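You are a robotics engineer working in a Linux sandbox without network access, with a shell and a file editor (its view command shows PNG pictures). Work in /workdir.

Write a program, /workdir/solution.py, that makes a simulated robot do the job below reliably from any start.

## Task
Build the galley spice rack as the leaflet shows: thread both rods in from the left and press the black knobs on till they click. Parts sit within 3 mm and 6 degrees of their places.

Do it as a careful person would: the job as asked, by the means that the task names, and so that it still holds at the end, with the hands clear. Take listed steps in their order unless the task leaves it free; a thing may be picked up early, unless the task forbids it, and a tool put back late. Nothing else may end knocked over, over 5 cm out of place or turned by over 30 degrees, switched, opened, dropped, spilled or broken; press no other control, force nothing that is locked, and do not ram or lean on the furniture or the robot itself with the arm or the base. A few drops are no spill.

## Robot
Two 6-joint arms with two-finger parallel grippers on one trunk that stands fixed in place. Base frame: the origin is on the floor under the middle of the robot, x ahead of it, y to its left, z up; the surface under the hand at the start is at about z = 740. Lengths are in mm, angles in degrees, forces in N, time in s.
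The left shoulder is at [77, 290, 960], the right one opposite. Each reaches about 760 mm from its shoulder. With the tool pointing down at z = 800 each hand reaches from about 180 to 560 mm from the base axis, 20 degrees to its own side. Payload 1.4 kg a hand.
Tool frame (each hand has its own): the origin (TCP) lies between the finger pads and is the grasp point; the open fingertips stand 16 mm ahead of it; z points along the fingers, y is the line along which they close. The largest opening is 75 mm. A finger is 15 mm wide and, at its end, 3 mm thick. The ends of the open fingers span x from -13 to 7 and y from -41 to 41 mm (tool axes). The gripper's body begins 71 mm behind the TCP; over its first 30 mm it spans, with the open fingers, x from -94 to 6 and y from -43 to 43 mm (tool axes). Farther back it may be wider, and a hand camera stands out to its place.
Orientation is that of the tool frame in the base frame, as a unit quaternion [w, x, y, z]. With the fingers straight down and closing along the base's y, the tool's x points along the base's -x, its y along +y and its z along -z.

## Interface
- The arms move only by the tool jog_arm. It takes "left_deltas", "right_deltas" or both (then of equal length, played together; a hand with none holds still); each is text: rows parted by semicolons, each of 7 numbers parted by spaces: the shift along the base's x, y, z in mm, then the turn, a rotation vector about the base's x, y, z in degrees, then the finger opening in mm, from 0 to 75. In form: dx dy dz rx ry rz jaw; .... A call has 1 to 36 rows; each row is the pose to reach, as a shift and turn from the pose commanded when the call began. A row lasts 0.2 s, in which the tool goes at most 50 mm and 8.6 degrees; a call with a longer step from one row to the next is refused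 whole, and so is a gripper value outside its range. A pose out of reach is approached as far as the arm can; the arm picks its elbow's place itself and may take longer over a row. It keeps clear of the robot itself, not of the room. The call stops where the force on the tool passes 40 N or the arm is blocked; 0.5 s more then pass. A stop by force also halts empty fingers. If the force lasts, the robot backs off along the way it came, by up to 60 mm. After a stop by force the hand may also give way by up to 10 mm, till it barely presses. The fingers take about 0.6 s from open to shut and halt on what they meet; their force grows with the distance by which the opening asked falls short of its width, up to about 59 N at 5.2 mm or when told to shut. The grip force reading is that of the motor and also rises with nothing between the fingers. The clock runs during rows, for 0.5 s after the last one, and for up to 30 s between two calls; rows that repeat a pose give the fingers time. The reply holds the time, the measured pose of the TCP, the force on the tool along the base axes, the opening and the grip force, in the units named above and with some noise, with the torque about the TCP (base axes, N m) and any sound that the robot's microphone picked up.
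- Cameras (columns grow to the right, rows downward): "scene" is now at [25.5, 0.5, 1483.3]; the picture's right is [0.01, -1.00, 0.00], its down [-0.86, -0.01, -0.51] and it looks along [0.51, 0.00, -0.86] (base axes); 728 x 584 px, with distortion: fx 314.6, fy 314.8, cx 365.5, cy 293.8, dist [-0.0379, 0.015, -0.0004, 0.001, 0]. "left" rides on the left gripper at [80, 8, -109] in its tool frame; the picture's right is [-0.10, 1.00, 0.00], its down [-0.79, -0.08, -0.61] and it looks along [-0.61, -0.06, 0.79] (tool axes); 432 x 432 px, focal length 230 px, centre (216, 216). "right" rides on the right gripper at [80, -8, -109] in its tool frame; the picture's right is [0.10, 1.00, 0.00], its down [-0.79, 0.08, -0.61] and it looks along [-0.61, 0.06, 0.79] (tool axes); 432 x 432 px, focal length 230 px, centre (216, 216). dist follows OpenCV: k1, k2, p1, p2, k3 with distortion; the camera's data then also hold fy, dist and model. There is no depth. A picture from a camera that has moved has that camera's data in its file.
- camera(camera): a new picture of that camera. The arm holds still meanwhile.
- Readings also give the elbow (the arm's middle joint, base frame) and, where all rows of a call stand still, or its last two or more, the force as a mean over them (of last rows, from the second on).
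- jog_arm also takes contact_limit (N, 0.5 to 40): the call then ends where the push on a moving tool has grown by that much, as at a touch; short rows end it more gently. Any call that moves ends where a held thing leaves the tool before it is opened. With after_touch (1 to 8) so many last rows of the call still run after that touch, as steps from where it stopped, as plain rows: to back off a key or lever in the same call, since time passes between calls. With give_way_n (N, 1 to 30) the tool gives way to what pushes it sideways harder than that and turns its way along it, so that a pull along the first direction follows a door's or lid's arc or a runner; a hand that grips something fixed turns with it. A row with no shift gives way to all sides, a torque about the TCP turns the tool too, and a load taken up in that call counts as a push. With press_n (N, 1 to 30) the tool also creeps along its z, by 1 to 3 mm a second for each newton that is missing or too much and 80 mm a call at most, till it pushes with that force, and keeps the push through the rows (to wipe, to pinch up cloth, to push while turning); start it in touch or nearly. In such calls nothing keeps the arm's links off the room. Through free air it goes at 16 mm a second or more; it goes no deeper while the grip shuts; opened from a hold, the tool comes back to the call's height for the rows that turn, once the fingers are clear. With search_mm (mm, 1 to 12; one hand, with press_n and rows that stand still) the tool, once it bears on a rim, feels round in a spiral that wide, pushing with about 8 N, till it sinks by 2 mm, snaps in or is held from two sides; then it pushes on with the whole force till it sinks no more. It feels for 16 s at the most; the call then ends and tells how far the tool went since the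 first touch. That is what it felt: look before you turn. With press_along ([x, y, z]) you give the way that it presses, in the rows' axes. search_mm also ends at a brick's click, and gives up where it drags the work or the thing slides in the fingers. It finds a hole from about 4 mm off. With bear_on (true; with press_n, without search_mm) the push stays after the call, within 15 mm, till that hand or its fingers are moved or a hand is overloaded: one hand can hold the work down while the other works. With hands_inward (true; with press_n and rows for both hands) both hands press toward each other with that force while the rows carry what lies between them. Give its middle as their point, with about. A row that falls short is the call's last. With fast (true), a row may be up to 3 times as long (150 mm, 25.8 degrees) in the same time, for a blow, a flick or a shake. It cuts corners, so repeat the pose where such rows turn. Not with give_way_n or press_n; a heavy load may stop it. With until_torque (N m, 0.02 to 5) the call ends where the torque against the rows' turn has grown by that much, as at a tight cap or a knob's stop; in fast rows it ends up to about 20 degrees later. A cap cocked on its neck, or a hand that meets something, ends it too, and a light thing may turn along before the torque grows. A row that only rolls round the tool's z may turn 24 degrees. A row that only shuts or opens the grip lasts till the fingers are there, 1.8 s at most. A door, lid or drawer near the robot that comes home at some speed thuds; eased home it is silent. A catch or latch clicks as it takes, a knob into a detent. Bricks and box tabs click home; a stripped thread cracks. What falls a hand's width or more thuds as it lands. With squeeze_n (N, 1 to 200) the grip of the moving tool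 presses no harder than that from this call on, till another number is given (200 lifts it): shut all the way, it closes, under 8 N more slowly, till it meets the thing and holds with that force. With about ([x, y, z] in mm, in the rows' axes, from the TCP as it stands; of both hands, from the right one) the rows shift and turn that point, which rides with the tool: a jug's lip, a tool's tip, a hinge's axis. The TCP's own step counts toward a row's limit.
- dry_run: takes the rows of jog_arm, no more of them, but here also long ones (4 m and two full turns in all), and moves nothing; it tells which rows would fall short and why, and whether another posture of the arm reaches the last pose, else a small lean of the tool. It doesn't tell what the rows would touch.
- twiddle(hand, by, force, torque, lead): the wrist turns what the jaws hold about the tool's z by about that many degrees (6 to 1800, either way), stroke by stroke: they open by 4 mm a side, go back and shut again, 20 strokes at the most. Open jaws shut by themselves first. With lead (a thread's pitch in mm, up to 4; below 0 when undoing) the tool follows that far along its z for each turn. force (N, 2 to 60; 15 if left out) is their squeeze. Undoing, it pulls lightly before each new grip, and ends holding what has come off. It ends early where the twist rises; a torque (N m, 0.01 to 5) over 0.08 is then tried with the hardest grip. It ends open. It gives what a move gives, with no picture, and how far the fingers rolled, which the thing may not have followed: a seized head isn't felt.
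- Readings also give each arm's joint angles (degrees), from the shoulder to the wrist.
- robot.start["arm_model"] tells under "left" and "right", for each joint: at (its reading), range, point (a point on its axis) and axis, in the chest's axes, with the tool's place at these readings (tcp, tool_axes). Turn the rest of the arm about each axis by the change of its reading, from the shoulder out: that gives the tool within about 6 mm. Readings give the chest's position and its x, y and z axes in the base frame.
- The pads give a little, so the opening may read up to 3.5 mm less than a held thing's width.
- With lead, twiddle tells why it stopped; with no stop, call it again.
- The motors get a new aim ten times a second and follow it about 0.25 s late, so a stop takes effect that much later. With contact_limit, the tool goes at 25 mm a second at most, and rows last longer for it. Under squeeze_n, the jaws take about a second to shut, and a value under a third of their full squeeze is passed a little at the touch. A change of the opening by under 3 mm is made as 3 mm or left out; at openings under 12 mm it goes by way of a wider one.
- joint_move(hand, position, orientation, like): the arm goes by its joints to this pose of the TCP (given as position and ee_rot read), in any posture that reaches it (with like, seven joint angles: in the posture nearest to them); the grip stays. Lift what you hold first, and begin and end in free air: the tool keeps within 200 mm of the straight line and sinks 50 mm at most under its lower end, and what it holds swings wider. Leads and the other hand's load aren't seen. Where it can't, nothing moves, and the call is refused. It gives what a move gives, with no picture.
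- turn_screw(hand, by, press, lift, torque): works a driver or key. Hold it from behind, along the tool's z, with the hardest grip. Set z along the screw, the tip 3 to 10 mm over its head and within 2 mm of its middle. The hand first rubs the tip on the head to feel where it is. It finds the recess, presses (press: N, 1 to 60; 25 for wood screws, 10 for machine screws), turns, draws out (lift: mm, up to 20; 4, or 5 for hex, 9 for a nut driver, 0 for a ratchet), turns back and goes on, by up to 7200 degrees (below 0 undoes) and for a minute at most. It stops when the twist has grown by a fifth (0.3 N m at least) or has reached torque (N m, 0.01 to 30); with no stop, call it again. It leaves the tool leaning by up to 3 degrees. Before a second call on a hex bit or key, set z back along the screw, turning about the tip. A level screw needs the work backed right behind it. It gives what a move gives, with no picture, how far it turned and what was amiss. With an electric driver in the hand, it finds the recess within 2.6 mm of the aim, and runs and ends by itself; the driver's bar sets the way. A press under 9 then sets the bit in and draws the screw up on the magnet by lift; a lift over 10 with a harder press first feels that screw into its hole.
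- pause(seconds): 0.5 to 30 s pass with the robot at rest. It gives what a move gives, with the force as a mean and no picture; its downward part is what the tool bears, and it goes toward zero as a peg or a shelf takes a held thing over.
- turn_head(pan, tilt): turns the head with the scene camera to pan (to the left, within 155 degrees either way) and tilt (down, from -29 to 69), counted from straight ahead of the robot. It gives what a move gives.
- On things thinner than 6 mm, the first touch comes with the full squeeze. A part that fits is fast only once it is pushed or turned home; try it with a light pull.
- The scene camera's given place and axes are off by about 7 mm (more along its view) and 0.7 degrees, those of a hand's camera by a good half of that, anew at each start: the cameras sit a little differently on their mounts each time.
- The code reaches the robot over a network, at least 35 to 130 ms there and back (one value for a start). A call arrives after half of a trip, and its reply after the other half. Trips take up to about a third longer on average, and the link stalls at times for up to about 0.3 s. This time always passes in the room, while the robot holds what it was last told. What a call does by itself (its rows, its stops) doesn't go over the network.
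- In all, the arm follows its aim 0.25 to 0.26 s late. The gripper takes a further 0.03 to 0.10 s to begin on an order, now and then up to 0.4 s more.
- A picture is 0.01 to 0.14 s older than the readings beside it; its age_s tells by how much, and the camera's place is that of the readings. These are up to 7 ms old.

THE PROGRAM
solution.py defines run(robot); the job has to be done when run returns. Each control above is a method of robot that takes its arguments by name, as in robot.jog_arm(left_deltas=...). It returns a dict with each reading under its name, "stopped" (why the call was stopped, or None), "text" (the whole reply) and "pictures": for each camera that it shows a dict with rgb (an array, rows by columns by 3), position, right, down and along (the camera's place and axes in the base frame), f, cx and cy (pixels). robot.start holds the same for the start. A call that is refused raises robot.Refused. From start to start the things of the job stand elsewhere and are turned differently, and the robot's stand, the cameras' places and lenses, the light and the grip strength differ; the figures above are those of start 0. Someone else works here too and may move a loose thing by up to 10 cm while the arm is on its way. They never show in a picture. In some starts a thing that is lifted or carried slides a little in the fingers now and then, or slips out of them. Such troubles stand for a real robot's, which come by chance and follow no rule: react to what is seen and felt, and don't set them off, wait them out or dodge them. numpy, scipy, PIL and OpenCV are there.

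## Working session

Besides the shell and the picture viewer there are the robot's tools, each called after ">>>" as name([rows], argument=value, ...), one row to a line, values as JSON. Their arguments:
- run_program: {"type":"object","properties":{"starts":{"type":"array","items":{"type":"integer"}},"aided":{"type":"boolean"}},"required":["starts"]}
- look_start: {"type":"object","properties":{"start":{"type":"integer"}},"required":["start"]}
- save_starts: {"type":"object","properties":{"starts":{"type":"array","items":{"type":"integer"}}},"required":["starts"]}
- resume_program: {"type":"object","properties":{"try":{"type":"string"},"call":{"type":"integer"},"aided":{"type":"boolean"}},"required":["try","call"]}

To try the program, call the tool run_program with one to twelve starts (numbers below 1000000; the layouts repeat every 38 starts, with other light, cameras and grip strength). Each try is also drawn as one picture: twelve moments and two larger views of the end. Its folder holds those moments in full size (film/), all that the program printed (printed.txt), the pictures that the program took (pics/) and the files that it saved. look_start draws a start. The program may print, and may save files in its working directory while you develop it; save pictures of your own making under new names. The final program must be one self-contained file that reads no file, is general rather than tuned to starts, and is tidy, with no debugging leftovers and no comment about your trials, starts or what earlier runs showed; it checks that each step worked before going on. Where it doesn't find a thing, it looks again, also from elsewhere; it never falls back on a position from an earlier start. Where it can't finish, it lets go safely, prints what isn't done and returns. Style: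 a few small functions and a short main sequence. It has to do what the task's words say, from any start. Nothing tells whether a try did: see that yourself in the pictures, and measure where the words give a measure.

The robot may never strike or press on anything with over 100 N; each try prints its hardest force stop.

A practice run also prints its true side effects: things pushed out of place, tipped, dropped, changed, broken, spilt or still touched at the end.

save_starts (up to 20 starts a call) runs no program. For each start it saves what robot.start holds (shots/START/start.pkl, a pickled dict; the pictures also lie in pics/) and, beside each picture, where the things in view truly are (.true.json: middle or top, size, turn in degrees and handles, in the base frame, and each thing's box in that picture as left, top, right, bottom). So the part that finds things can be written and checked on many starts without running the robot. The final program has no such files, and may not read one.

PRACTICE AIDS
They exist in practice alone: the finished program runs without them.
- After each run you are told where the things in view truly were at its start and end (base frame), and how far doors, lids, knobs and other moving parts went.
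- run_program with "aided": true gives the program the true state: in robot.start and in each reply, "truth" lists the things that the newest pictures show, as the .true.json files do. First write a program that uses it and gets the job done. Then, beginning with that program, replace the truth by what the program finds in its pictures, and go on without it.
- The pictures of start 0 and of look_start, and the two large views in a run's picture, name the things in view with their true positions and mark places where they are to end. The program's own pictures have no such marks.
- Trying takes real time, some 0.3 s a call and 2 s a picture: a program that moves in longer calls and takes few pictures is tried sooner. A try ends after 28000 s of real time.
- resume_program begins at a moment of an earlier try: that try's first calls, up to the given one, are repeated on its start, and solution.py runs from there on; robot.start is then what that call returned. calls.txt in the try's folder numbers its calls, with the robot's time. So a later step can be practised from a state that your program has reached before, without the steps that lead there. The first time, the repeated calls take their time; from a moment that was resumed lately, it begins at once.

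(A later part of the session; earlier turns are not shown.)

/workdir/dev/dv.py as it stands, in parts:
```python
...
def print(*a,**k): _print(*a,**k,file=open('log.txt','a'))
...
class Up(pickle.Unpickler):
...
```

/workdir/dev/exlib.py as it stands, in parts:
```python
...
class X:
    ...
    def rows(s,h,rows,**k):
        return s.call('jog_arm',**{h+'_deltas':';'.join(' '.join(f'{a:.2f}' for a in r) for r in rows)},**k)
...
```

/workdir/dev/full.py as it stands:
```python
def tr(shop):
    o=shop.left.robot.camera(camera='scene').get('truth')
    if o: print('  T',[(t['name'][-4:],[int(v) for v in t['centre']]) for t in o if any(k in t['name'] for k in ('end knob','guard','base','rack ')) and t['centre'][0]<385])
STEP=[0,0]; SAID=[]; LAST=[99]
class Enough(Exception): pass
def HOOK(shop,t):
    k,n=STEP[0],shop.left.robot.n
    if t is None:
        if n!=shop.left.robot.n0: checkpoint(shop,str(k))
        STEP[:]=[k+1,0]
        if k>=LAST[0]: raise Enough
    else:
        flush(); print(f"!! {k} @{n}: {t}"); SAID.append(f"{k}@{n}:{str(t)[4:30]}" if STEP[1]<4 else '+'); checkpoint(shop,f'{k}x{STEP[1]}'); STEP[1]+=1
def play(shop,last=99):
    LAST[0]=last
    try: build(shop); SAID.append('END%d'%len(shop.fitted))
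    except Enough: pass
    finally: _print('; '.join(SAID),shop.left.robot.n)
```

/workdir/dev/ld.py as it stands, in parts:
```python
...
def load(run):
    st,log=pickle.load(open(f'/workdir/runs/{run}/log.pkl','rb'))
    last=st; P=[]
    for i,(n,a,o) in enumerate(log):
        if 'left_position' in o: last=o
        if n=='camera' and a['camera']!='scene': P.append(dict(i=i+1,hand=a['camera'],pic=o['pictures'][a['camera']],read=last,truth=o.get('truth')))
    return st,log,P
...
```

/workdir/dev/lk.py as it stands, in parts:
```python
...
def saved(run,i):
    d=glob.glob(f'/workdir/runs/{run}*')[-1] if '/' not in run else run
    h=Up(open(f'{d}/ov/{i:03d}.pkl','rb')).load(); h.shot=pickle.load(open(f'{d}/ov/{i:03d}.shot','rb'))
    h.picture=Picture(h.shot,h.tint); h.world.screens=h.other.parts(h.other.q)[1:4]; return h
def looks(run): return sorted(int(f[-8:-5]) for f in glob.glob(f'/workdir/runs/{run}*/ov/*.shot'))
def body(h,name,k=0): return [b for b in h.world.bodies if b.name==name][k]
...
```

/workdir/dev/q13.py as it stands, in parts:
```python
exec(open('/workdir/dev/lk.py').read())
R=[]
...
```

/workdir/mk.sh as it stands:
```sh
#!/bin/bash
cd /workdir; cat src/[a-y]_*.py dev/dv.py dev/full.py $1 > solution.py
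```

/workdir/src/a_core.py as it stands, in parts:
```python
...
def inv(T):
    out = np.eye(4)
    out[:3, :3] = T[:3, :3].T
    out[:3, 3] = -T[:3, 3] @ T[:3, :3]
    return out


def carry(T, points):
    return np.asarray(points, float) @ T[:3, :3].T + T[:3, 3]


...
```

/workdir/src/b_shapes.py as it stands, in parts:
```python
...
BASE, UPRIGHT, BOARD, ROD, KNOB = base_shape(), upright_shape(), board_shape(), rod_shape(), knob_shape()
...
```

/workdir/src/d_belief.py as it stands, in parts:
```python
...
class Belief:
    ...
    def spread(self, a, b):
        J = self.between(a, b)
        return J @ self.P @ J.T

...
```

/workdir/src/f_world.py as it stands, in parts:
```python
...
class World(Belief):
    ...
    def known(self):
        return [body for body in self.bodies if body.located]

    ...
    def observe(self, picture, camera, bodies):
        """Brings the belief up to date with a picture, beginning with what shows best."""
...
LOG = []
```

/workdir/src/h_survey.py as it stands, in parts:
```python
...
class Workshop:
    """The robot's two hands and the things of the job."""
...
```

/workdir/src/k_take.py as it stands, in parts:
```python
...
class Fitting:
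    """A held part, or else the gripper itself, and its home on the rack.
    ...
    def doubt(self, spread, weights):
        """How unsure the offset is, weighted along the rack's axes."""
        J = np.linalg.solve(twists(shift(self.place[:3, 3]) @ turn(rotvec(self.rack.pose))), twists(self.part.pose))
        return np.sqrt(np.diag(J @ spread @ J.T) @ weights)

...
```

View /workdir/pics/m.png

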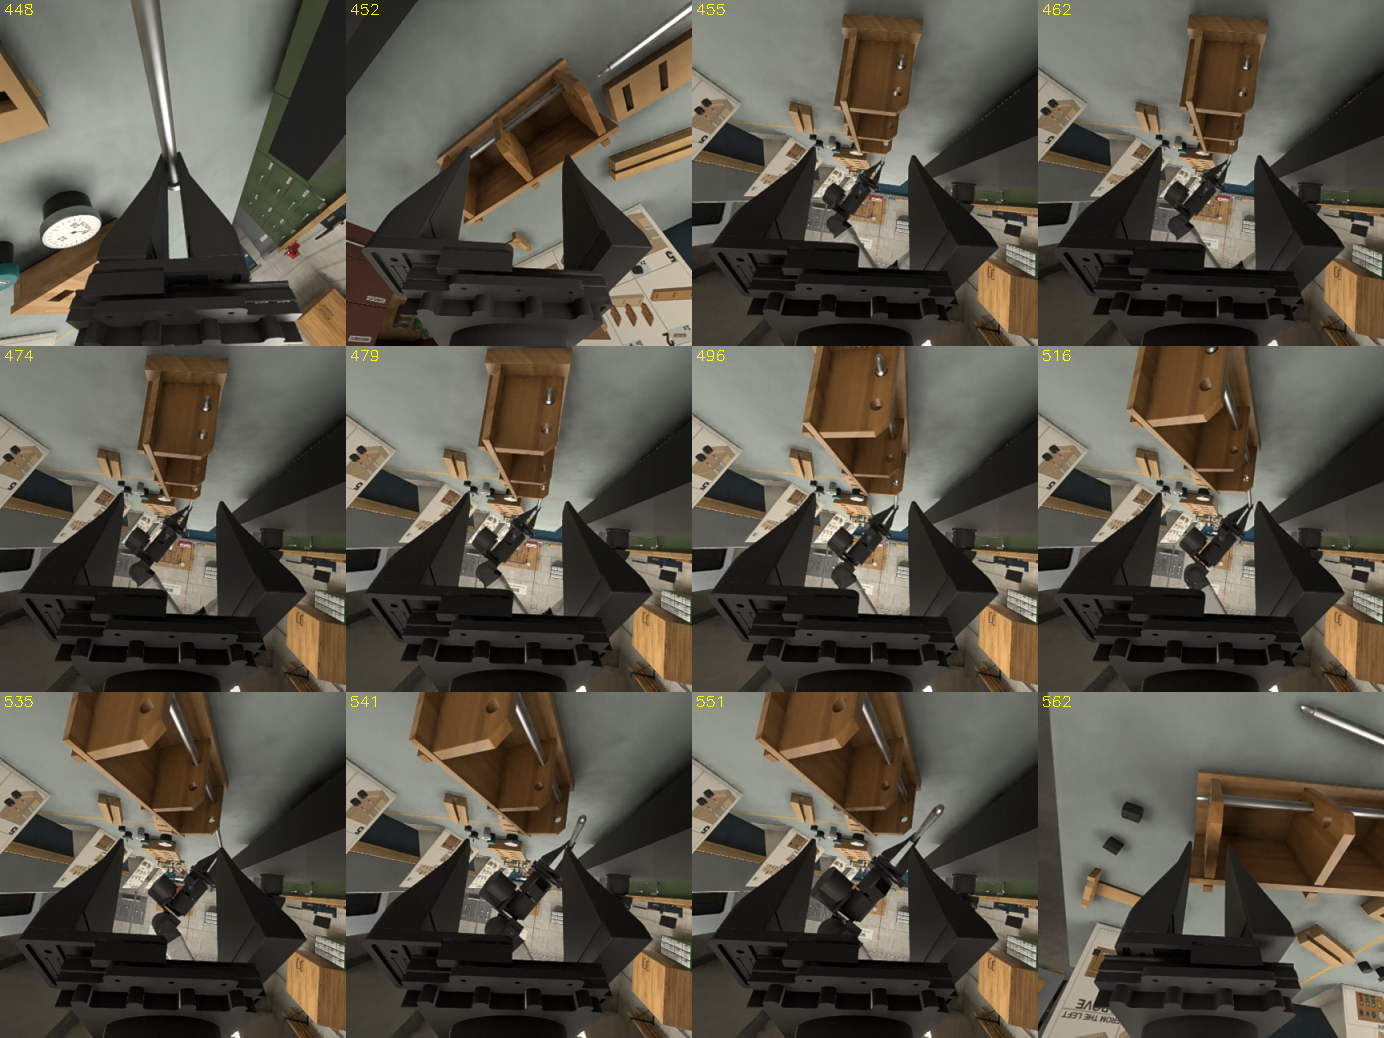

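```bash
cd /workdir; cat > dev/q14.py <<'E'
import glob,re,collections
C=collections.Counter(); rows=[]
for f in sorted(glob.glob('/workdir/runs/0[6-9]*/log.txt')):
    if int(f.split('/')[3][:3])<68: continue
    t=open(f).read()
    A=[([float(v) for v in a.split()],[float(v) for v in b.split()]) for a,b in re.findall(r'\[advance \[([^\]]*)\] \[([^\]]*)\]\]',t)]
    seq=[]
    for a,b in A+[([0,0,0],[0,0,0])]:
        if seq and a[0]!=seq[-1][0][0]:
            C[seq[0][0][0],len(seq)]+=1
            if len(seq)>2: rows.append((f.split('/')[3],seq[0][0][0],[(s[0][1],round(s[0][2]-.7,1),round(s[1][0]-s[0][0]),round(s[1][1],1),round(s[1][2],1)) for s in seq]))
            seq=[]
        seq.append((a,b))
print(sorted(C.items()))
for r in rows: print(*r)
E
python3 dev/q14.py | cut -c1-420
```

```text
[((-212.5, 1), 101), ((-212.5, 2), 3), ((-212.5, 3), 1), ((-212.5, 13), 1), ((-200.5, 1), 90), ((-200.5, 2), 3), ((-200.5, 3), 2), ((-200.5, 8), 1), ((-200.5, 11), 1), ((-200.5, 14), 9), ((-128.0, 1), 95), ((-112.5, 1), 91), ((-112.5, 2), 1), ((-112.5, 3), 1), ((-100.5, 1), 88), ((-100.5, 2), 3), ((-100.5, 5), 1), ((-79.0, 1), 92)]
068_start33 -212.5 [(0.0, 0.0, -7, 1.9, -4.3), (0.0, 0.0, -7, -4.3, -2.6), (0.0, 0.0, -1, 0.3, -1.6)]
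069_start18 -200.5 [(0.0, 0.0, -15, 3.2, 1.2), (0.0, 0.0, -15, 5.2, 1.3), (0.97, 0.7, -16, 4.4, 1.1), (-0.37, 1.1, -16, 4.3, 2.9), (-1.2, 0.0, -16, 2.6, 0.9), (-0.37, -1.1, -16, 3.8, 0.6), (0.97, -0.7, -17, 6.0, -0.3), (1.98, 0.9, -17, 5.1, 1.1)]
075_start13 -212.5 [(0.0, 0.0, -10, -1.3, -3.4), (0.0, 0.0, -11, -2.3, 0.3), (0.0, 0.0, -11, 2.5, -0.9), (0.0, 0.0, -10, -0.8, -2.4), (0.0, 0.0, -10, 0.9, -2.0), (0.0, 0.0, -10, -1.7, -1.3), (0.0, 0.0, -7, -2.5, -2.5), (0.0, 0.0, -7, 2.3, -2.0), (0.0, 0.0, -7, 0.5, -0.8), (0.0, 0.0, -7, -0.7, -0.3), (0.0, 0.0, -7, 1.6, -1.8), (0.0, 0.0, -7, 2.1, -0.6), (0.0, 0.0, -3, -0.0, 0.2)]
075_start13 -200.5 [(0.0, 0.0, -14, 0.8, 2.6), (0.0, 0.0, -15, 8.4, -1.1), (0.97, 0.7, -14, 6.9, 0.1), (-0.37, 1.1, -15, 0.8, 0.3), (-1.2, 0.0, -15, 6.2, 0.5), (-0.37, -1.1, -14, 5.2, -0.6), (0.97, -0.7, -14, 5.2, 1.5), (1.98, 0.9, -14, 3.8, 3.4), (0.49, 2.1, -14, 3.0, 3.8), (-1.37, 1.7, -14, 1.3, 3.0), (-2.2, 0.0, -14, -1.6, -2.5)]
075_start13 -200.5 [(0.0, 0.0, -9, -1.2, -1.4), (0.0, 0.0, -9, -1.4, -2.3), (0.97, 0.7, -9, 3.7, -0.9), (-0.37, 1.1, -9, -1.8, -2.8), (-1.2, 0.0, -9, 0.6, -1.8), (-0.37, -1.1, -9, 0.5, -1.8), (0.97, -0.7, -9, 6.6, -2.8), (1.98, 0.9, -9, 4.1, 0.9), (0.49, 2.1, -9, 2.7, 1.9), (-1.37, 1.7, -9, 0.2, 0.2), (-2.2, 0.0, -9, 0.5, -2.8), (-1.37, -1.7, -9, -2.2, -5.2), (0.49, -2.1, -9, -0.7, -5.0), (1.98, -0.9, -9, 2.6, -1.7)]
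075_start13 -200.5 [(0.0, 0.0, -6, -2.2, -1.1), (0.0, 0.0, -6, -1.1, -0.3), (0.97, 0.7, -6, 2.0, 0.6), (-0.37, 1.1, -6, -0.1, 0.3), (-1.2, 0.0, -6, -1.6, -0.6), (-0.37, -1.1, -6, -0.9, -0.6), (0.97, -0.7, -6, 0.8, -1.7), (1.98, 0.9, -6, 2.5, -0.2), (0.49, 2.1, -6, 2.2, 1.7), (-1.37, 1.7, -6, -0.7, -0.3), (-2.2, 0.0, -6, -1.8, -2.7), (-1.37, -1.7, -6, -0.9, -4.6), (0.49, -2.1, -6, 2.5, -5.9), (1.98, -0.9, -6, 4.0, -3.
075_start13 -200.5 [(0.0, 0.0, -8, -2.5, -3.0), (0.0, 0.0, -8, 5.0, -2.1), (0.97, 0.7, -8, 0.4, -0.8), (-0.37, 1.1, -8, 0.8, -0.4), (-1.2, 0.0, -8, 0.7, -1.2), (-0.37, -1.1, -8, -0.7, -3.2), (0.97, -0.7, -8, 1.3, -2.1), (1.98, 0.9, -8, 1.8, -0.4), (0.49, 2.1, -8, 1.9, 1.4), (-1.37, 1.7, -8, -1.2, 0.1), (-2.2, 0.0, -8, -0.5, 0.2), (-1.37, -1.7, -8, 0.3, -4.5), (0.49, -2.1, -8, 1.1, -1.6), (1.98, -0.9, -8, 7.6, -2.4)]
075_start13 -200.5 [(0.0, 0.0, -8, -0.9, -0.7), (0.0, 0.0, -8, -1.9, -0.1), (0.97, 0.7, -8, -0.3, -0.5), (-0.37, 1.1, -8, 1.2, -0.3), (-1.2, 0.0, -8, -2.0, -1.5), (-0.37, -1.1, -8, -4.7, -2.7), (0.97, -0.7, -8, 1.6, -3.5), (1.98, 0.9, -8, 1.6, -1.5), (0.49, 2.1, -8, 4.6, 1.9), (-1.37, 1.7, -8, 0.1, 0.4), (-2.2, 0.0, -8, 1.1, -1.3), (-1.37, -1.7, -8, 1.6, -1.4), (0.49, -2.1, -8, 3.9, -2.4), (1.98, -0.9, -8, 0.1, -2.6)
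075_start13 -200.5 [(0.0, 0.0, -8, 1.0, -1.4), (0.0, 0.0, -8, 1.8, -1.5), (0.97, 0.7, -8, 2.9, -0.1), (-0.37, 1.1, -8, -3.1, -1.3), (-1.2, 0.0, -8, -1.2, -1.0), (-0.37, -1.1, -8, 1.0, -1.3), (0.97, -0.7, -8, 5.4, 1.1), (1.98, 0.9, -8, 0.7, -1.5), (0.49, 2.1, -7, -2.0, -1.7), (-1.37, 1.7, -7, -1.4, -0.2), (-2.2, 0.0, -8, -0.5, -2.4), (-1.37, -1.7, -8, -1.6, -5.5), (0.49, -2.1, -7, 0.9, -5.4), (1.98, -0.9, -8, 4.7, -4.
075_start13 -200.5 [(0.0, 0.0, -8, -2.7, -4.4), (0.0, 0.0, -8, 0.5, -1.7), (0.97, 0.7, -8, -0.2, -2.0), (-0.37, 1.1, -7, -2.6, -0.3), (-1.2, 0.0, -7, -2.3, -1.5), (-0.37, -1.1, -8, -0.1, -2.5), (0.97, -0.7, -7, 4.5, -0.6), (1.98, 0.9, -8, -0.1, -2.3), (0.49, 2.1, -7, -0.1, -1.4), (-1.37, 1.7, -7, -2.2, 2.0), (-2.2, 0.0, -8, -2.8, -4.9), (-1.37, -1.7, -7, 0.8, -1.5), (0.49, -2.1, -7, 0.1, -6.0), (1.98, -0.9, -7, 1.6, 
075_start13 -200.5 [(0.0, 0.0, -6, -1.6, -1.8), (0.0, 0.0, -7, -0.1, -2.4), (0.97, 0.7, -7, 2.3, -0.4), (-0.37, 1.1, -7, -2.6, -1.5), (-1.2, 0.0, -7, 0.7, -4.1), (-0.37, -1.1, -7, 0.2, -4.0), (0.97, -0.7, -7, 1.1, -2.3), (1.98, 0.9, -6, 3.8, -0.1), (0.49, 2.1, -7, 0.6, -0.9), (-1.37, 1.7, -7, -0.2, -0.8), (-2.2, 0.0, -7, -1.1, -2.1), (-1.37, -1.7, -7, 1.6, -3.5), (0.49, -2.1, -7, 2.7, -4.5), (1.98, -0.9, -7, 2.4, -2.
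075_start13 -200.5 [(0.0, 0.0, -7, -1.1, -0.5), (0.0, 0.0, -7, -0.9, -0.4), (0.97, 0.7, -7, 0.4, -1.4), (-0.37, 1.1, -7, -1.0, 0.9), (-1.2, 0.0, -7, -1.2, -5.2), (-0.37, -1.1, -7, -4.3, -2.2), (0.97, -0.7, -7, -2.0, -2.0), (1.98, 0.9, -7, 2.5, -0.7), (0.49, 2.1, -7, -1.4, 1.1), (-1.37, 1.7, -7, 0.3, -1.5), (-2.2, 0.0, -6, -4.3, -1.9), (-1.37, -1.7, -6, -5.8, -1.5), (0.49, -2.1, -6, -2.8, -4.7), (1.98, -0.9, -7, 2.5, 
075_start13 -200.5 [(0.0, 0.0, -9, -2.4, 1.3), (0.0, 0.0, -9, 1.0, -2.1), (0.97, 0.7, -9, -1.5, -0.9), (-0.37, 1.1, -9, -1.1, -1.7), (-1.2, 0.0, -9, -3.0, -2.8), (-0.37, -1.1, -9, 0.1, -4.2), (0.97, -0.7, -9, 4.3, -2.5), (1.98, 0.9, -9, 4.8, 0.4), (0.49, 2.1, -9, 0.3, 1.9), (-1.37, 1.7, -9, -0.5, 0.6), (-2.2, 0.0, -9, -4.0, -1.7), (-1.37, -1.7, -9, -1.3, -3.8), (0.49, -2.1, -9, 5.2, -0.5), (1.98, -0.9, -9, 3.3, -2.5)
076_start26 -200.5 [(0.0, 0.0, -6, -0.6, -0.9), (0.0, 0.0, -6, -1.4, -0.7), (0.97, 0.7, -4, -1.2, 0.4)]
076_start32 -112.5 [(0.0, 0.0, -7, -2.4, -0.4), (0.0, 0.0, -7, -1.9, 0.1), (0.0, 0.0, -7, 0.3, 0.5)]
076_start32 -100.5 [(0.0, 0.0, -7, 0.1, 0.2), (0.0, 0.0, -6, -0.2, 0.3), (0.97, 0.7, -6, 0.5, -0.5), (-0.37, 1.1, -7, -0.1, -1.4), (-1.2, 0.0, -3, -0.7, -0.0)]
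085_start20 -200.5 [(0.0, 0.0, -7, -0.7, 1.2), (0.0, 0.0, -7, -0.4, 1.3), (0.97, 0.7, -3, 0.2, 2.4)]
```

```bash
cd /workdir; cat > dev/e29.py <<'E'
_HOOK=HOOK
def HOOK(shop,t):
    _HOOK(shop,t)
    if STEP[1]>=3: raise Enough
def main(robot):
    LOUD[:]=[0,'say']; shop=Workshop(robot); play(shop,7)
E
./mk.sh dev/e29.py
```

```text
(no output)
```

>>> run_program(starts=[115])

```text
start 115: the program ran to its end; ended at 947 s after 425 calls; force stops 0; side effects: none; picture: runs/092_start115/film.png
truly, at the start (base frame, mm): spice rack base middle [413.0, -89.0, 749.0], turned 73.0 degrees; rack upright middle [420.0, 261.0, 797.0], turned -97.0 degrees; rack upright middle [413.0, 209.0, 797.0], turned -97.0 degrees; rack upright middle [407.0, 158.0, 797.0], turned -97.0 degrees; rack back board middle [551.0, 167.0, 788.0], turned -111.0 degrees; guard rail rod middle [549.0, -252.0, 761.0], turned -97.0 degrees; guard rail rod middle [597.0, -258.0, 761.0], turned -97.0 degrees; rail end knob middle [406.0, -278.0, 750.0], turned 90.0 degrees; rail end knob middle [465.0, -295.0, 750.0], turned 70.0 degrees; battery gauge middle [430.0, 390.0, 759.0], turned -90.0 degrees; charging outlet middle [515.0, 400.0, 760.0], turned -90.0 degrees; switch panel middle [470.0, 585.0, 765.0], turned -90.0 degrees; power outlet middle [515.0, 330.0, 760.0], turned -90.0 degrees; upright holder middle [407.0, 210.0, 751.0], turned -97.0 degrees; rail rest middle [574.0, -252.0, 751.0], turned -97.0 degrees; dimmer unit middle [590.0, 400.0, 762.0], turned -90.0 degrees
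truly, at the end (base frame, mm): spice rack base middle [335.0, -12.0, 749.0], turned -84.0 degrees; rack upright middle [347.0, -111.0, 792.0], turned -84.0 degrees; rack upright middle [336.0, -12.0, 792.0], turned -83.0 degrees; rack upright middle [325.0, 87.0, 792.0], turned -83.0 degrees; rack back board middle [364.0, -8.0, 801.0], turned 96.0 degrees; guard rail rod middle [308.0, -18.0, 785.0], turned -174.0 degrees; guard rail rod middle [300.0, 60.0, 817.0], turned -174.0 degrees; rail end knob middle [406.0, -278.0, 750.0], turned 90.0 degrees; rail end knob middle [465.0, -295.0, 750.0], turned 70.0 degrees; upright holder middle [406.0, 210.0, 751.0], turned -97.0 degrees; back board holder middle [553.0, 166.0, 752.0], turned -112.0 degrees; battery gauge middle [430.0, 390.0, 759.0], turned -90.0 degrees; rail rest middle [573.0, -252.0, 751.0], turned -97.0 degrees; power outlet middle [515.0, 330.0, 760.0], turned -90.0 degrees; charging outlet middle [515.0, 400.0, 760.0], turned -90.0 degrees; dimmer knob middle [590.0, 330.0, 750.0], turned -90.0 degrees
 425
```

```bash
cd /workdir; cat > dev/q15.py <<'E'
exec(open('/workdir/dev/lk.py').read())
from multiprocessing import Pool
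def one(d):
    out=[];cur=[]
    for i in sorted(int(f[-8:-5]) for f in glob.glob(d+'/ov/*.shot')):
        if i<230: continue
        try: h=Up(open(f'{d}/ov/{i:03d}.pkl','rb')).load()
        except Exception: continue
        L=h if h.name=='left' else h.other
        if not(L.load and L.load.shape is ROD) or h is L: 
            if cur: out.append(cur); cur=[]
            continue
        base=body(h,'base'); t=carry(inv(base.pose)@L.load.pose,[113.5,0,0])
        if not(-135<t[0]<-112 and abs(t[1]+28)<12): continue
        h=saved(d,i); L=h.other; base=body(h,'base'); del LOG[:]
        s=h.world.observe(h.picture,h.camera,[b for b in h.world.known() if b.name!='gripper'])
        u=carry(inv(base.pose)@L.load.pose,[113.5,0,0]); q=[l for l in LOG if l[0]=='rod' and l[3]>0]
        f=Fitting(L,base,inv(base.pose)@L.load.pose,[113.5,0,0]); sp=h.world.spread(base,L.load)
        cur.append((i,(u-t)[1:],[f.doubt(sp,np.eye(6)[k]) for k in (1,2,4,5)],q[0][2:4] if q else (0,0)))
    return d,out
D=[d for d in sorted(glob.glob('/workdir/runs/0[7-9]*')) if d[14:17] in('076','077','078','085','086','092')]
for d,out in Pool(4).map(one,D):
    for cur in out: print(d[14:],' | '.join('d%s s%s q%.2f/%d'%(np.round(c[1],1),np.round(c[2],1),*c[3]) for c in cur).replace('[ ','[').replace('  ',' '))
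E
nproc; timeout 550 python3 dev/q15.py | cut -c1-250 | head -48
```

```text
2
076_start17 d[0.1 0.1] s[0.6 0.9 0.3 0.2] q0.35/57 | d[-0.4 -0.6] s[0.5 0.8 0.3 0.2] q0.39/79 | d[0. -0.1] s[0.4 0.7 0.2 0.1] q0.45/31 | d[-0. 0.] s[0.4 0.7 0.2 0.1] q0.00/0
076_start17 d[0.5 0.9] s[0.6 0.9 0.3 0.2] q0.62/99 | d[0.1 -0.2] s[0.3 0.5 0.2 0.1] q0.37/51 | d[-0. 0.] s[0.3 0.5 0.2 0.1] q0.32/14
076_start23 d[3.2 4.5] s[0.5 0.8 0.3 0.2] q0.45/47 | d[-0.2 0.1] s[0.3 0.5 0.2 0.1] q0.77/36 | d[-0. 0.] s[0.3 0.5 0.2 0.1] q0.90/43
076_start23 d[0.6 1.2] s[0.4 0.9 0.3 0.2] q0.65/88 | d[0.3 0.9] s[0.4 0.7 0.2 0.1] q0.63/101 | d[-0.4 0.8] s[0.3 0.5 0.2 0.1] q0.47/56 | d[-0. -0.] s[0.3 0.5 0.2 0.1] q0.34/22
076_start24 d[-1.7 -2.1] s[0.5 0.9 0.3 0.2] q0.43/58 | d[-0.1 -0.2] s[0.4 0.7 0.2 0.1] q0.44/49 | d[-0. -0.] s[0.4 0.7 0.2 0.1] q0.00/0
076_start24 d[1.2 2.8] s[0.4 0.9 0.3 0.2] q0.66/83 | d[-0.1 0.1] s[0.3 0.7 0.3 0.1] q0.68/106 | d[-0. 0.] s[0.3 0.6 0.2 0.1] q0.40/51 | d[-0. 0.] s[0.3 0.6 0.2 0.1] q0.60/10
076_start26 d[18.3 0.8] s[0.5 0.8 0.2 0.2] q0.40/104
076_start26 d[8.7 6.7] s[0.4 0.5 0.2 0.2] q0.33/80 | d[-0.2 0.1] s[0.4 0.5 0.2 0.1] q0.00/0
076_start26 d[-0.2 0. ] s[3.1 3.8 1. 0.8] q0.61/101 | d[2.4 4. ] s[0.6 0.9 0.3 0.2] q0.44/78 | d[-0.3 -0.3] s[0.5 0.7 0.2 0.2] q0.45/80 | d[-0.2 0.2] s[0.3 0.4 0.2 0.1] q0.50/48 | d[-0. -0.] s[0.3 0.4 0.2 0.1] q0.30/11
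076_start26 d[4.5 8.1] s[0.4 0.5 0.2 0.1] q0.59/105 | d[-0.1 0. ] s[0.4 0.6 0.2 0.1] q0.26/18
076_start27 d[6.4 6.7] s[0.5 1. 0.3 0.2] q0.51/67 | d[0.4 -0.6] s[0.4 0.7 0.2 0.2] q0.57/30 | d[0.1 0.1] s[0.3 0.6 0.2 0.1] q0.58/89 | d[0. -0.] s[0.3 0.6 0.2 0.1] q0.00/0
076_start27 d[2.2 4.7] s[0.7 1.1 0.3 0.2] q0.74/77 | d[-0.2 -0. ] s[0.4 0.8 0.2 0.1] q0.84/102 | d[-0.4 0.3] s[0.3 0.6 0.2 0.1] q0.57/108 | d[0. -0.] s[0.3 0.6 0.2 0.1] q0.18/8
076_start29 d[4.8 6. ] s[0.5 0.8 0.2 0.2] q0.35/82 | d[0.1 -0.1] s[0.3 0.6 0.2 0.1] q0.76/54 | d[0. -0.] s[0.3 0.6 0.2 0.1] q0.72/7
076_start29 d[3.9 5. ] s[0.5 0.6 0.2 0.2] q0.68/85 | d[-0. 0.] s[0.5 0.6 0.2 0.1] q0.32/19
076_start30 d[4.3 5.1] s[0.5 0.9 0.3 0.2] q0.50/66 | d[-0.4 -0.8] s[0.4 0.8 0.3 0.1] q0.63/48 | d[0.5 -1. ] s[0.2 0.6 0.2 0.1] q0.54/43 | d[0. 0.] s[0.3 0.6 0.2 0.1] q0.73/14
076_start30 d[3.9 4.8] s[0.4 0.7 0.2 0.1] q0.43/86 | d[0. 0.] s[0.4 0.7 0.2 0.1] q0.36/8
076_start31 d[-6.4 -6.1] s[0.4 0.8 0.2 0.1] q0.56/86 | d[-0.2 -0. ] s[0.4 0.8 0.2 0.1] q0.59/68 | d[-0. -0.] s[0.4 0.8 0.2 0.1] q0.00/0
076_start31 d[3. 8.] s[0.5 0.9 0.3 0.2] q0.89/73 | d[-0.1 0.6] s[0.4 0.6 0.2 0.1] q0.79/88 | d[0. 0.] s[0.4 0.6 0.2 0.1] q0.42/13
076_start32 d[0.5 1.1] s[0.6 1.2 0.4 0.2] q0.71/36 | d[1. -2.1] s[0.3 0.5 0.2 0.1] q0.59/64 | d[-0. 0.] s[0.3 0.6 0.2 0.1] q0.52/101
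076_start32 d[1.3 -0.9] s[0.3 0.8 0.3 0.1] q0.56/38 | d[-0.1 0.1] s[0.3 0.6 0.3 0.1] q0.54/44 | d[-0. 0.] s[0.3 0.6 0.3 0.1] q0.59/22
076_start32 d[-0.2 -0.6] s[0.6 1.2 0.4 0.2] q0.64/95 | d[0.2 -0.3] s[0.3 0.7 0.2 0.1] q0.65/84 | d[0. 0.] s[0.3 0.6 0.2 0.1] q0.58/78 | d[-0.1 0.1] s[0.3 0.5 0.2 0.1] q0.30/31
076_start35 d[-0.5 1.9] s[0.5 1. 0.4 0.2] q0.62/75 | d[-0.2 0.4] s[0.3 0.5 0.2 0.1] q0.46/50 | d[-0. -0.] s[0.3 0.5 0.2 0.1] q0.00/0
076_start35 d[-1.3 -3. ] s[0.5 0.7 0.2 0.2] q0.45/91 | d[0.6 -0.7] s[0.3 0.5 0.2 0.1] q0.79/65 | d[-0.1 0. ] s[0.3 0.5 0.2 0.1] q0.22/17
076_start53 d[0.6 1.6] s[0.6 0.9 0.3 0.2] q0.66/88 | d[0. 0.] s[0.3 0.4 0.2 0.1] q0.70/79 | d[-0. 0.] s[0.3 0.4 0.2 0.1] q0.72/32
076_start53 d[0. 1.2] s[0.7 1. 0.3 0.2] q0.75/105 | d[1.1 -1.4] s[0.3 0.5 0.2 0.1] q0.41/82 | d[-0. 0.] s[0.3 0.5 0.2 0.1] q0.37/24
085_start17 d[0.3 2.2] s[0.7 1.3 0.4 0.2] q0.74/79 | d[-0.3 0.8] s[0.4 0.8 0.3 0.2] q0.84/52 | d[-0.4 0.6] s[0.3 0.5 0.2 0.1] q0.87/48 | d[-0. 0.] s[0.3 0.5 0.2 0.1] q0.00/0
085_start17 d[-0.3 -1.4] s[0.5 0.9 0.3 0.1] q0.68/80 | d[0.1 -0.1] s[0.4 0.7 0.2 0.1] q0.70/102 | d[-0. -0.] s[0.4 0.7 0.2 0.1] q0.28/6
085_start18 d[3.9 4.1] s[0.5 1.1 0.3 0.2] q0.41/77 | d[-0.3 -0.6] s[0.4 0.8 0.3 0.1] q0.44/100 | d[0.2 -0.5] s[0.3 0.5 0.2 0.1] q0.50/62 | d[0. 0.] s[0.3 0.5 0.2 0.1] q0.00/0
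085_start18 d[-4.8 -9.7] s[0.5 0.9 0.3 0.2] q0.64/100 | d[0.3 -0.5] s[0.3 0.7 0.2 0.1] q0.35/92 | d[0. -0.] s[0.3 0.7 0.2 0.1] q0.67/16
085_start19 d[0.7 2.2] s[0.4 0.6 0.2 0.1] q0.50/79 | d[-0.1 0.1] s[0.4 0.6 0.2 0.1] q0.09/56
085_start19 d[-5.3 -9.3] s[0.4 0.5 0.2 0.2] q0.63/83 | d[0. 0.] s[0.4 0.5 0.2 0.2] q0.00/0
085_start20 d[-0.1 0.5] s[0.5 0.6 0.2 0.2] q0.86/42
085_start20 d[-0.7 -0.8] s[0.5 0.8 0.2 0.2] q0.87/44 | d[-0. -0.3] s[0.5 0.7 0.2 0.1] q0.53/47 | d[-0.  0.1] s[0.5 0.7 0.2 0.1] q0.00/0
085_start20 d[0.1 0. ] s[0.5 0.6 0.2 0.1] q0.57/87 | d[-0. 0.] s[0.5 0.6 0.2 0.1] q0.49/39
085_start21 d[3.5 3.9] s[0.5 0.9 0.3 0.2] q0.51/57 | d[0.3 -0.8] s[0.4 0.6 0.2 0.2] q0.67/70 | d[-0. -0.] s[0.4 0.6 0.2 0.1] q0.68/7
085_start21 d[-2.9 -5.6] s[0.4 1. 0.3 0.1] q0.70/94 | d[-0. -1.3] s[0.4 0.7 0.2 0.1] q0.66/103 | d[0.1 -0.2] s[0.3 0.6 0.2 0.1] q0.34/42
085_start22 d[-0.6 -1.9] s[0.5 0.9 0.3 0.1] q0.70/82 | d[0.1 0.6] s[0.4 0.7 0.2 0.1] q0.84/55 | d[0.1 -0.2] s[0.3 0.5 0.2 0.1] q0.92/43 | d[-0. 0.] s[0.3 0.5 0.2 0.1] q0.89/18
085_start22 d[0. -0.5] s[0.4 0.8 0.3 0.2] q0.75/60 | d[0.2 -0.3] s[0.3 0.6 0.2 0.1] q0.71/99 | d[0.1 -0.2] s[0.3 0.5 0.2 0.1] q0.29/20
085_start23 d[0.4 0.2] s[0.5 0.8 0.3 0.2] q0.63/60 | d[0.5 -0.8] s[0.3 0.5 0.2 0.1] q0.63/40 | d[0. 0.] s[0.3 0.5 0.2 0.1] q0.07/43
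085_start24 d[-3. -4.8] s[0.5 0.9 0.3 0.2] q0.70/38 | d[-0.4 -0.4] s[0.5 0.8 0.2 0.1] q0.47/75 | d[-0.3 0.5] s[0.3 0.6 0.2 0.1] q0.35/46 | d[0. -0.] s[0.3 0.6 0.2 0.1] q0.00/0
086_start23 d[-3.1 -8.8] s[0.5 1. 0.3 0.2] q0.50/81 | d[0.8 -1.9] s[0.3 0.6 0.2 0.1] q0.74/49 | d[-0. 0.] s[0.3 0.6 0.2 0.1] q0.79/49
086_start23 d[-0.3 -0.1] s[0.5 0.8 0.3 0.2] q0.69/74 | d[0.1 -0.1] s[0.3 0.5 0.2 0.1] q0.48/72 | d[-0. 0.] s[0.3 0.5 0.2 0.1] q0.36/18
086_start25 d[-2.5 -3.6] s[0.5 0.9 0.2 0.1] q0.40/75 | d[1.1 -1.5] s[0.3 0.6 0.2 0.1] q0.40/43 | d[-0. 0.] s[0.3 0.7 0.2 0.1] q0.00/0
086_start25 d[1. 2.2] s[0.5 0.8 0.2 0.2] q0.79/107 | d[-1. 1.] s[0.3 0.6 0.2 0.1] q0.56/105 | d[-0. -0.] s[0.3 0.6 0.2 0.1] q0.38/7
086_start26 d[-0.3 -0.2] s[0.4 0.6 0.2 0.1] q0.57/62 | d[0.1 -0.1] s[0.3 0.6 0.2 0.1] q0.63/19
086_start26 d[5.7 6.9] s[0.4 0.6 0.2 0.2] q0.45/116 | d[-0. 0.] s[0.4 0.6 0.2 0.2] q0.32/11
086_start27 d[-4. -7.] s[0.5 1. 0.3 0.1] q0.67/78 | d[0.4 -0.9] s[0.4 0.7 0.3 0.1] q0.66/22 | d[-0.  0.1] s[0.3 0.6 0.2 0.1] q0.85/34 | d[-0. -0.] s[0.3 0.6 0.2 0.1] q0.00/0
086_start27 d[5.5 7.1] s[0.5 0.8 0.2 0.2] q0.75/82 | d[-0.1 0.2] s[0.3 0.4 0.2 0.1] q0.64/54 | d[0.1 0. ] s[0.3 0.4 0.2 0.1] q0.43/34
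```

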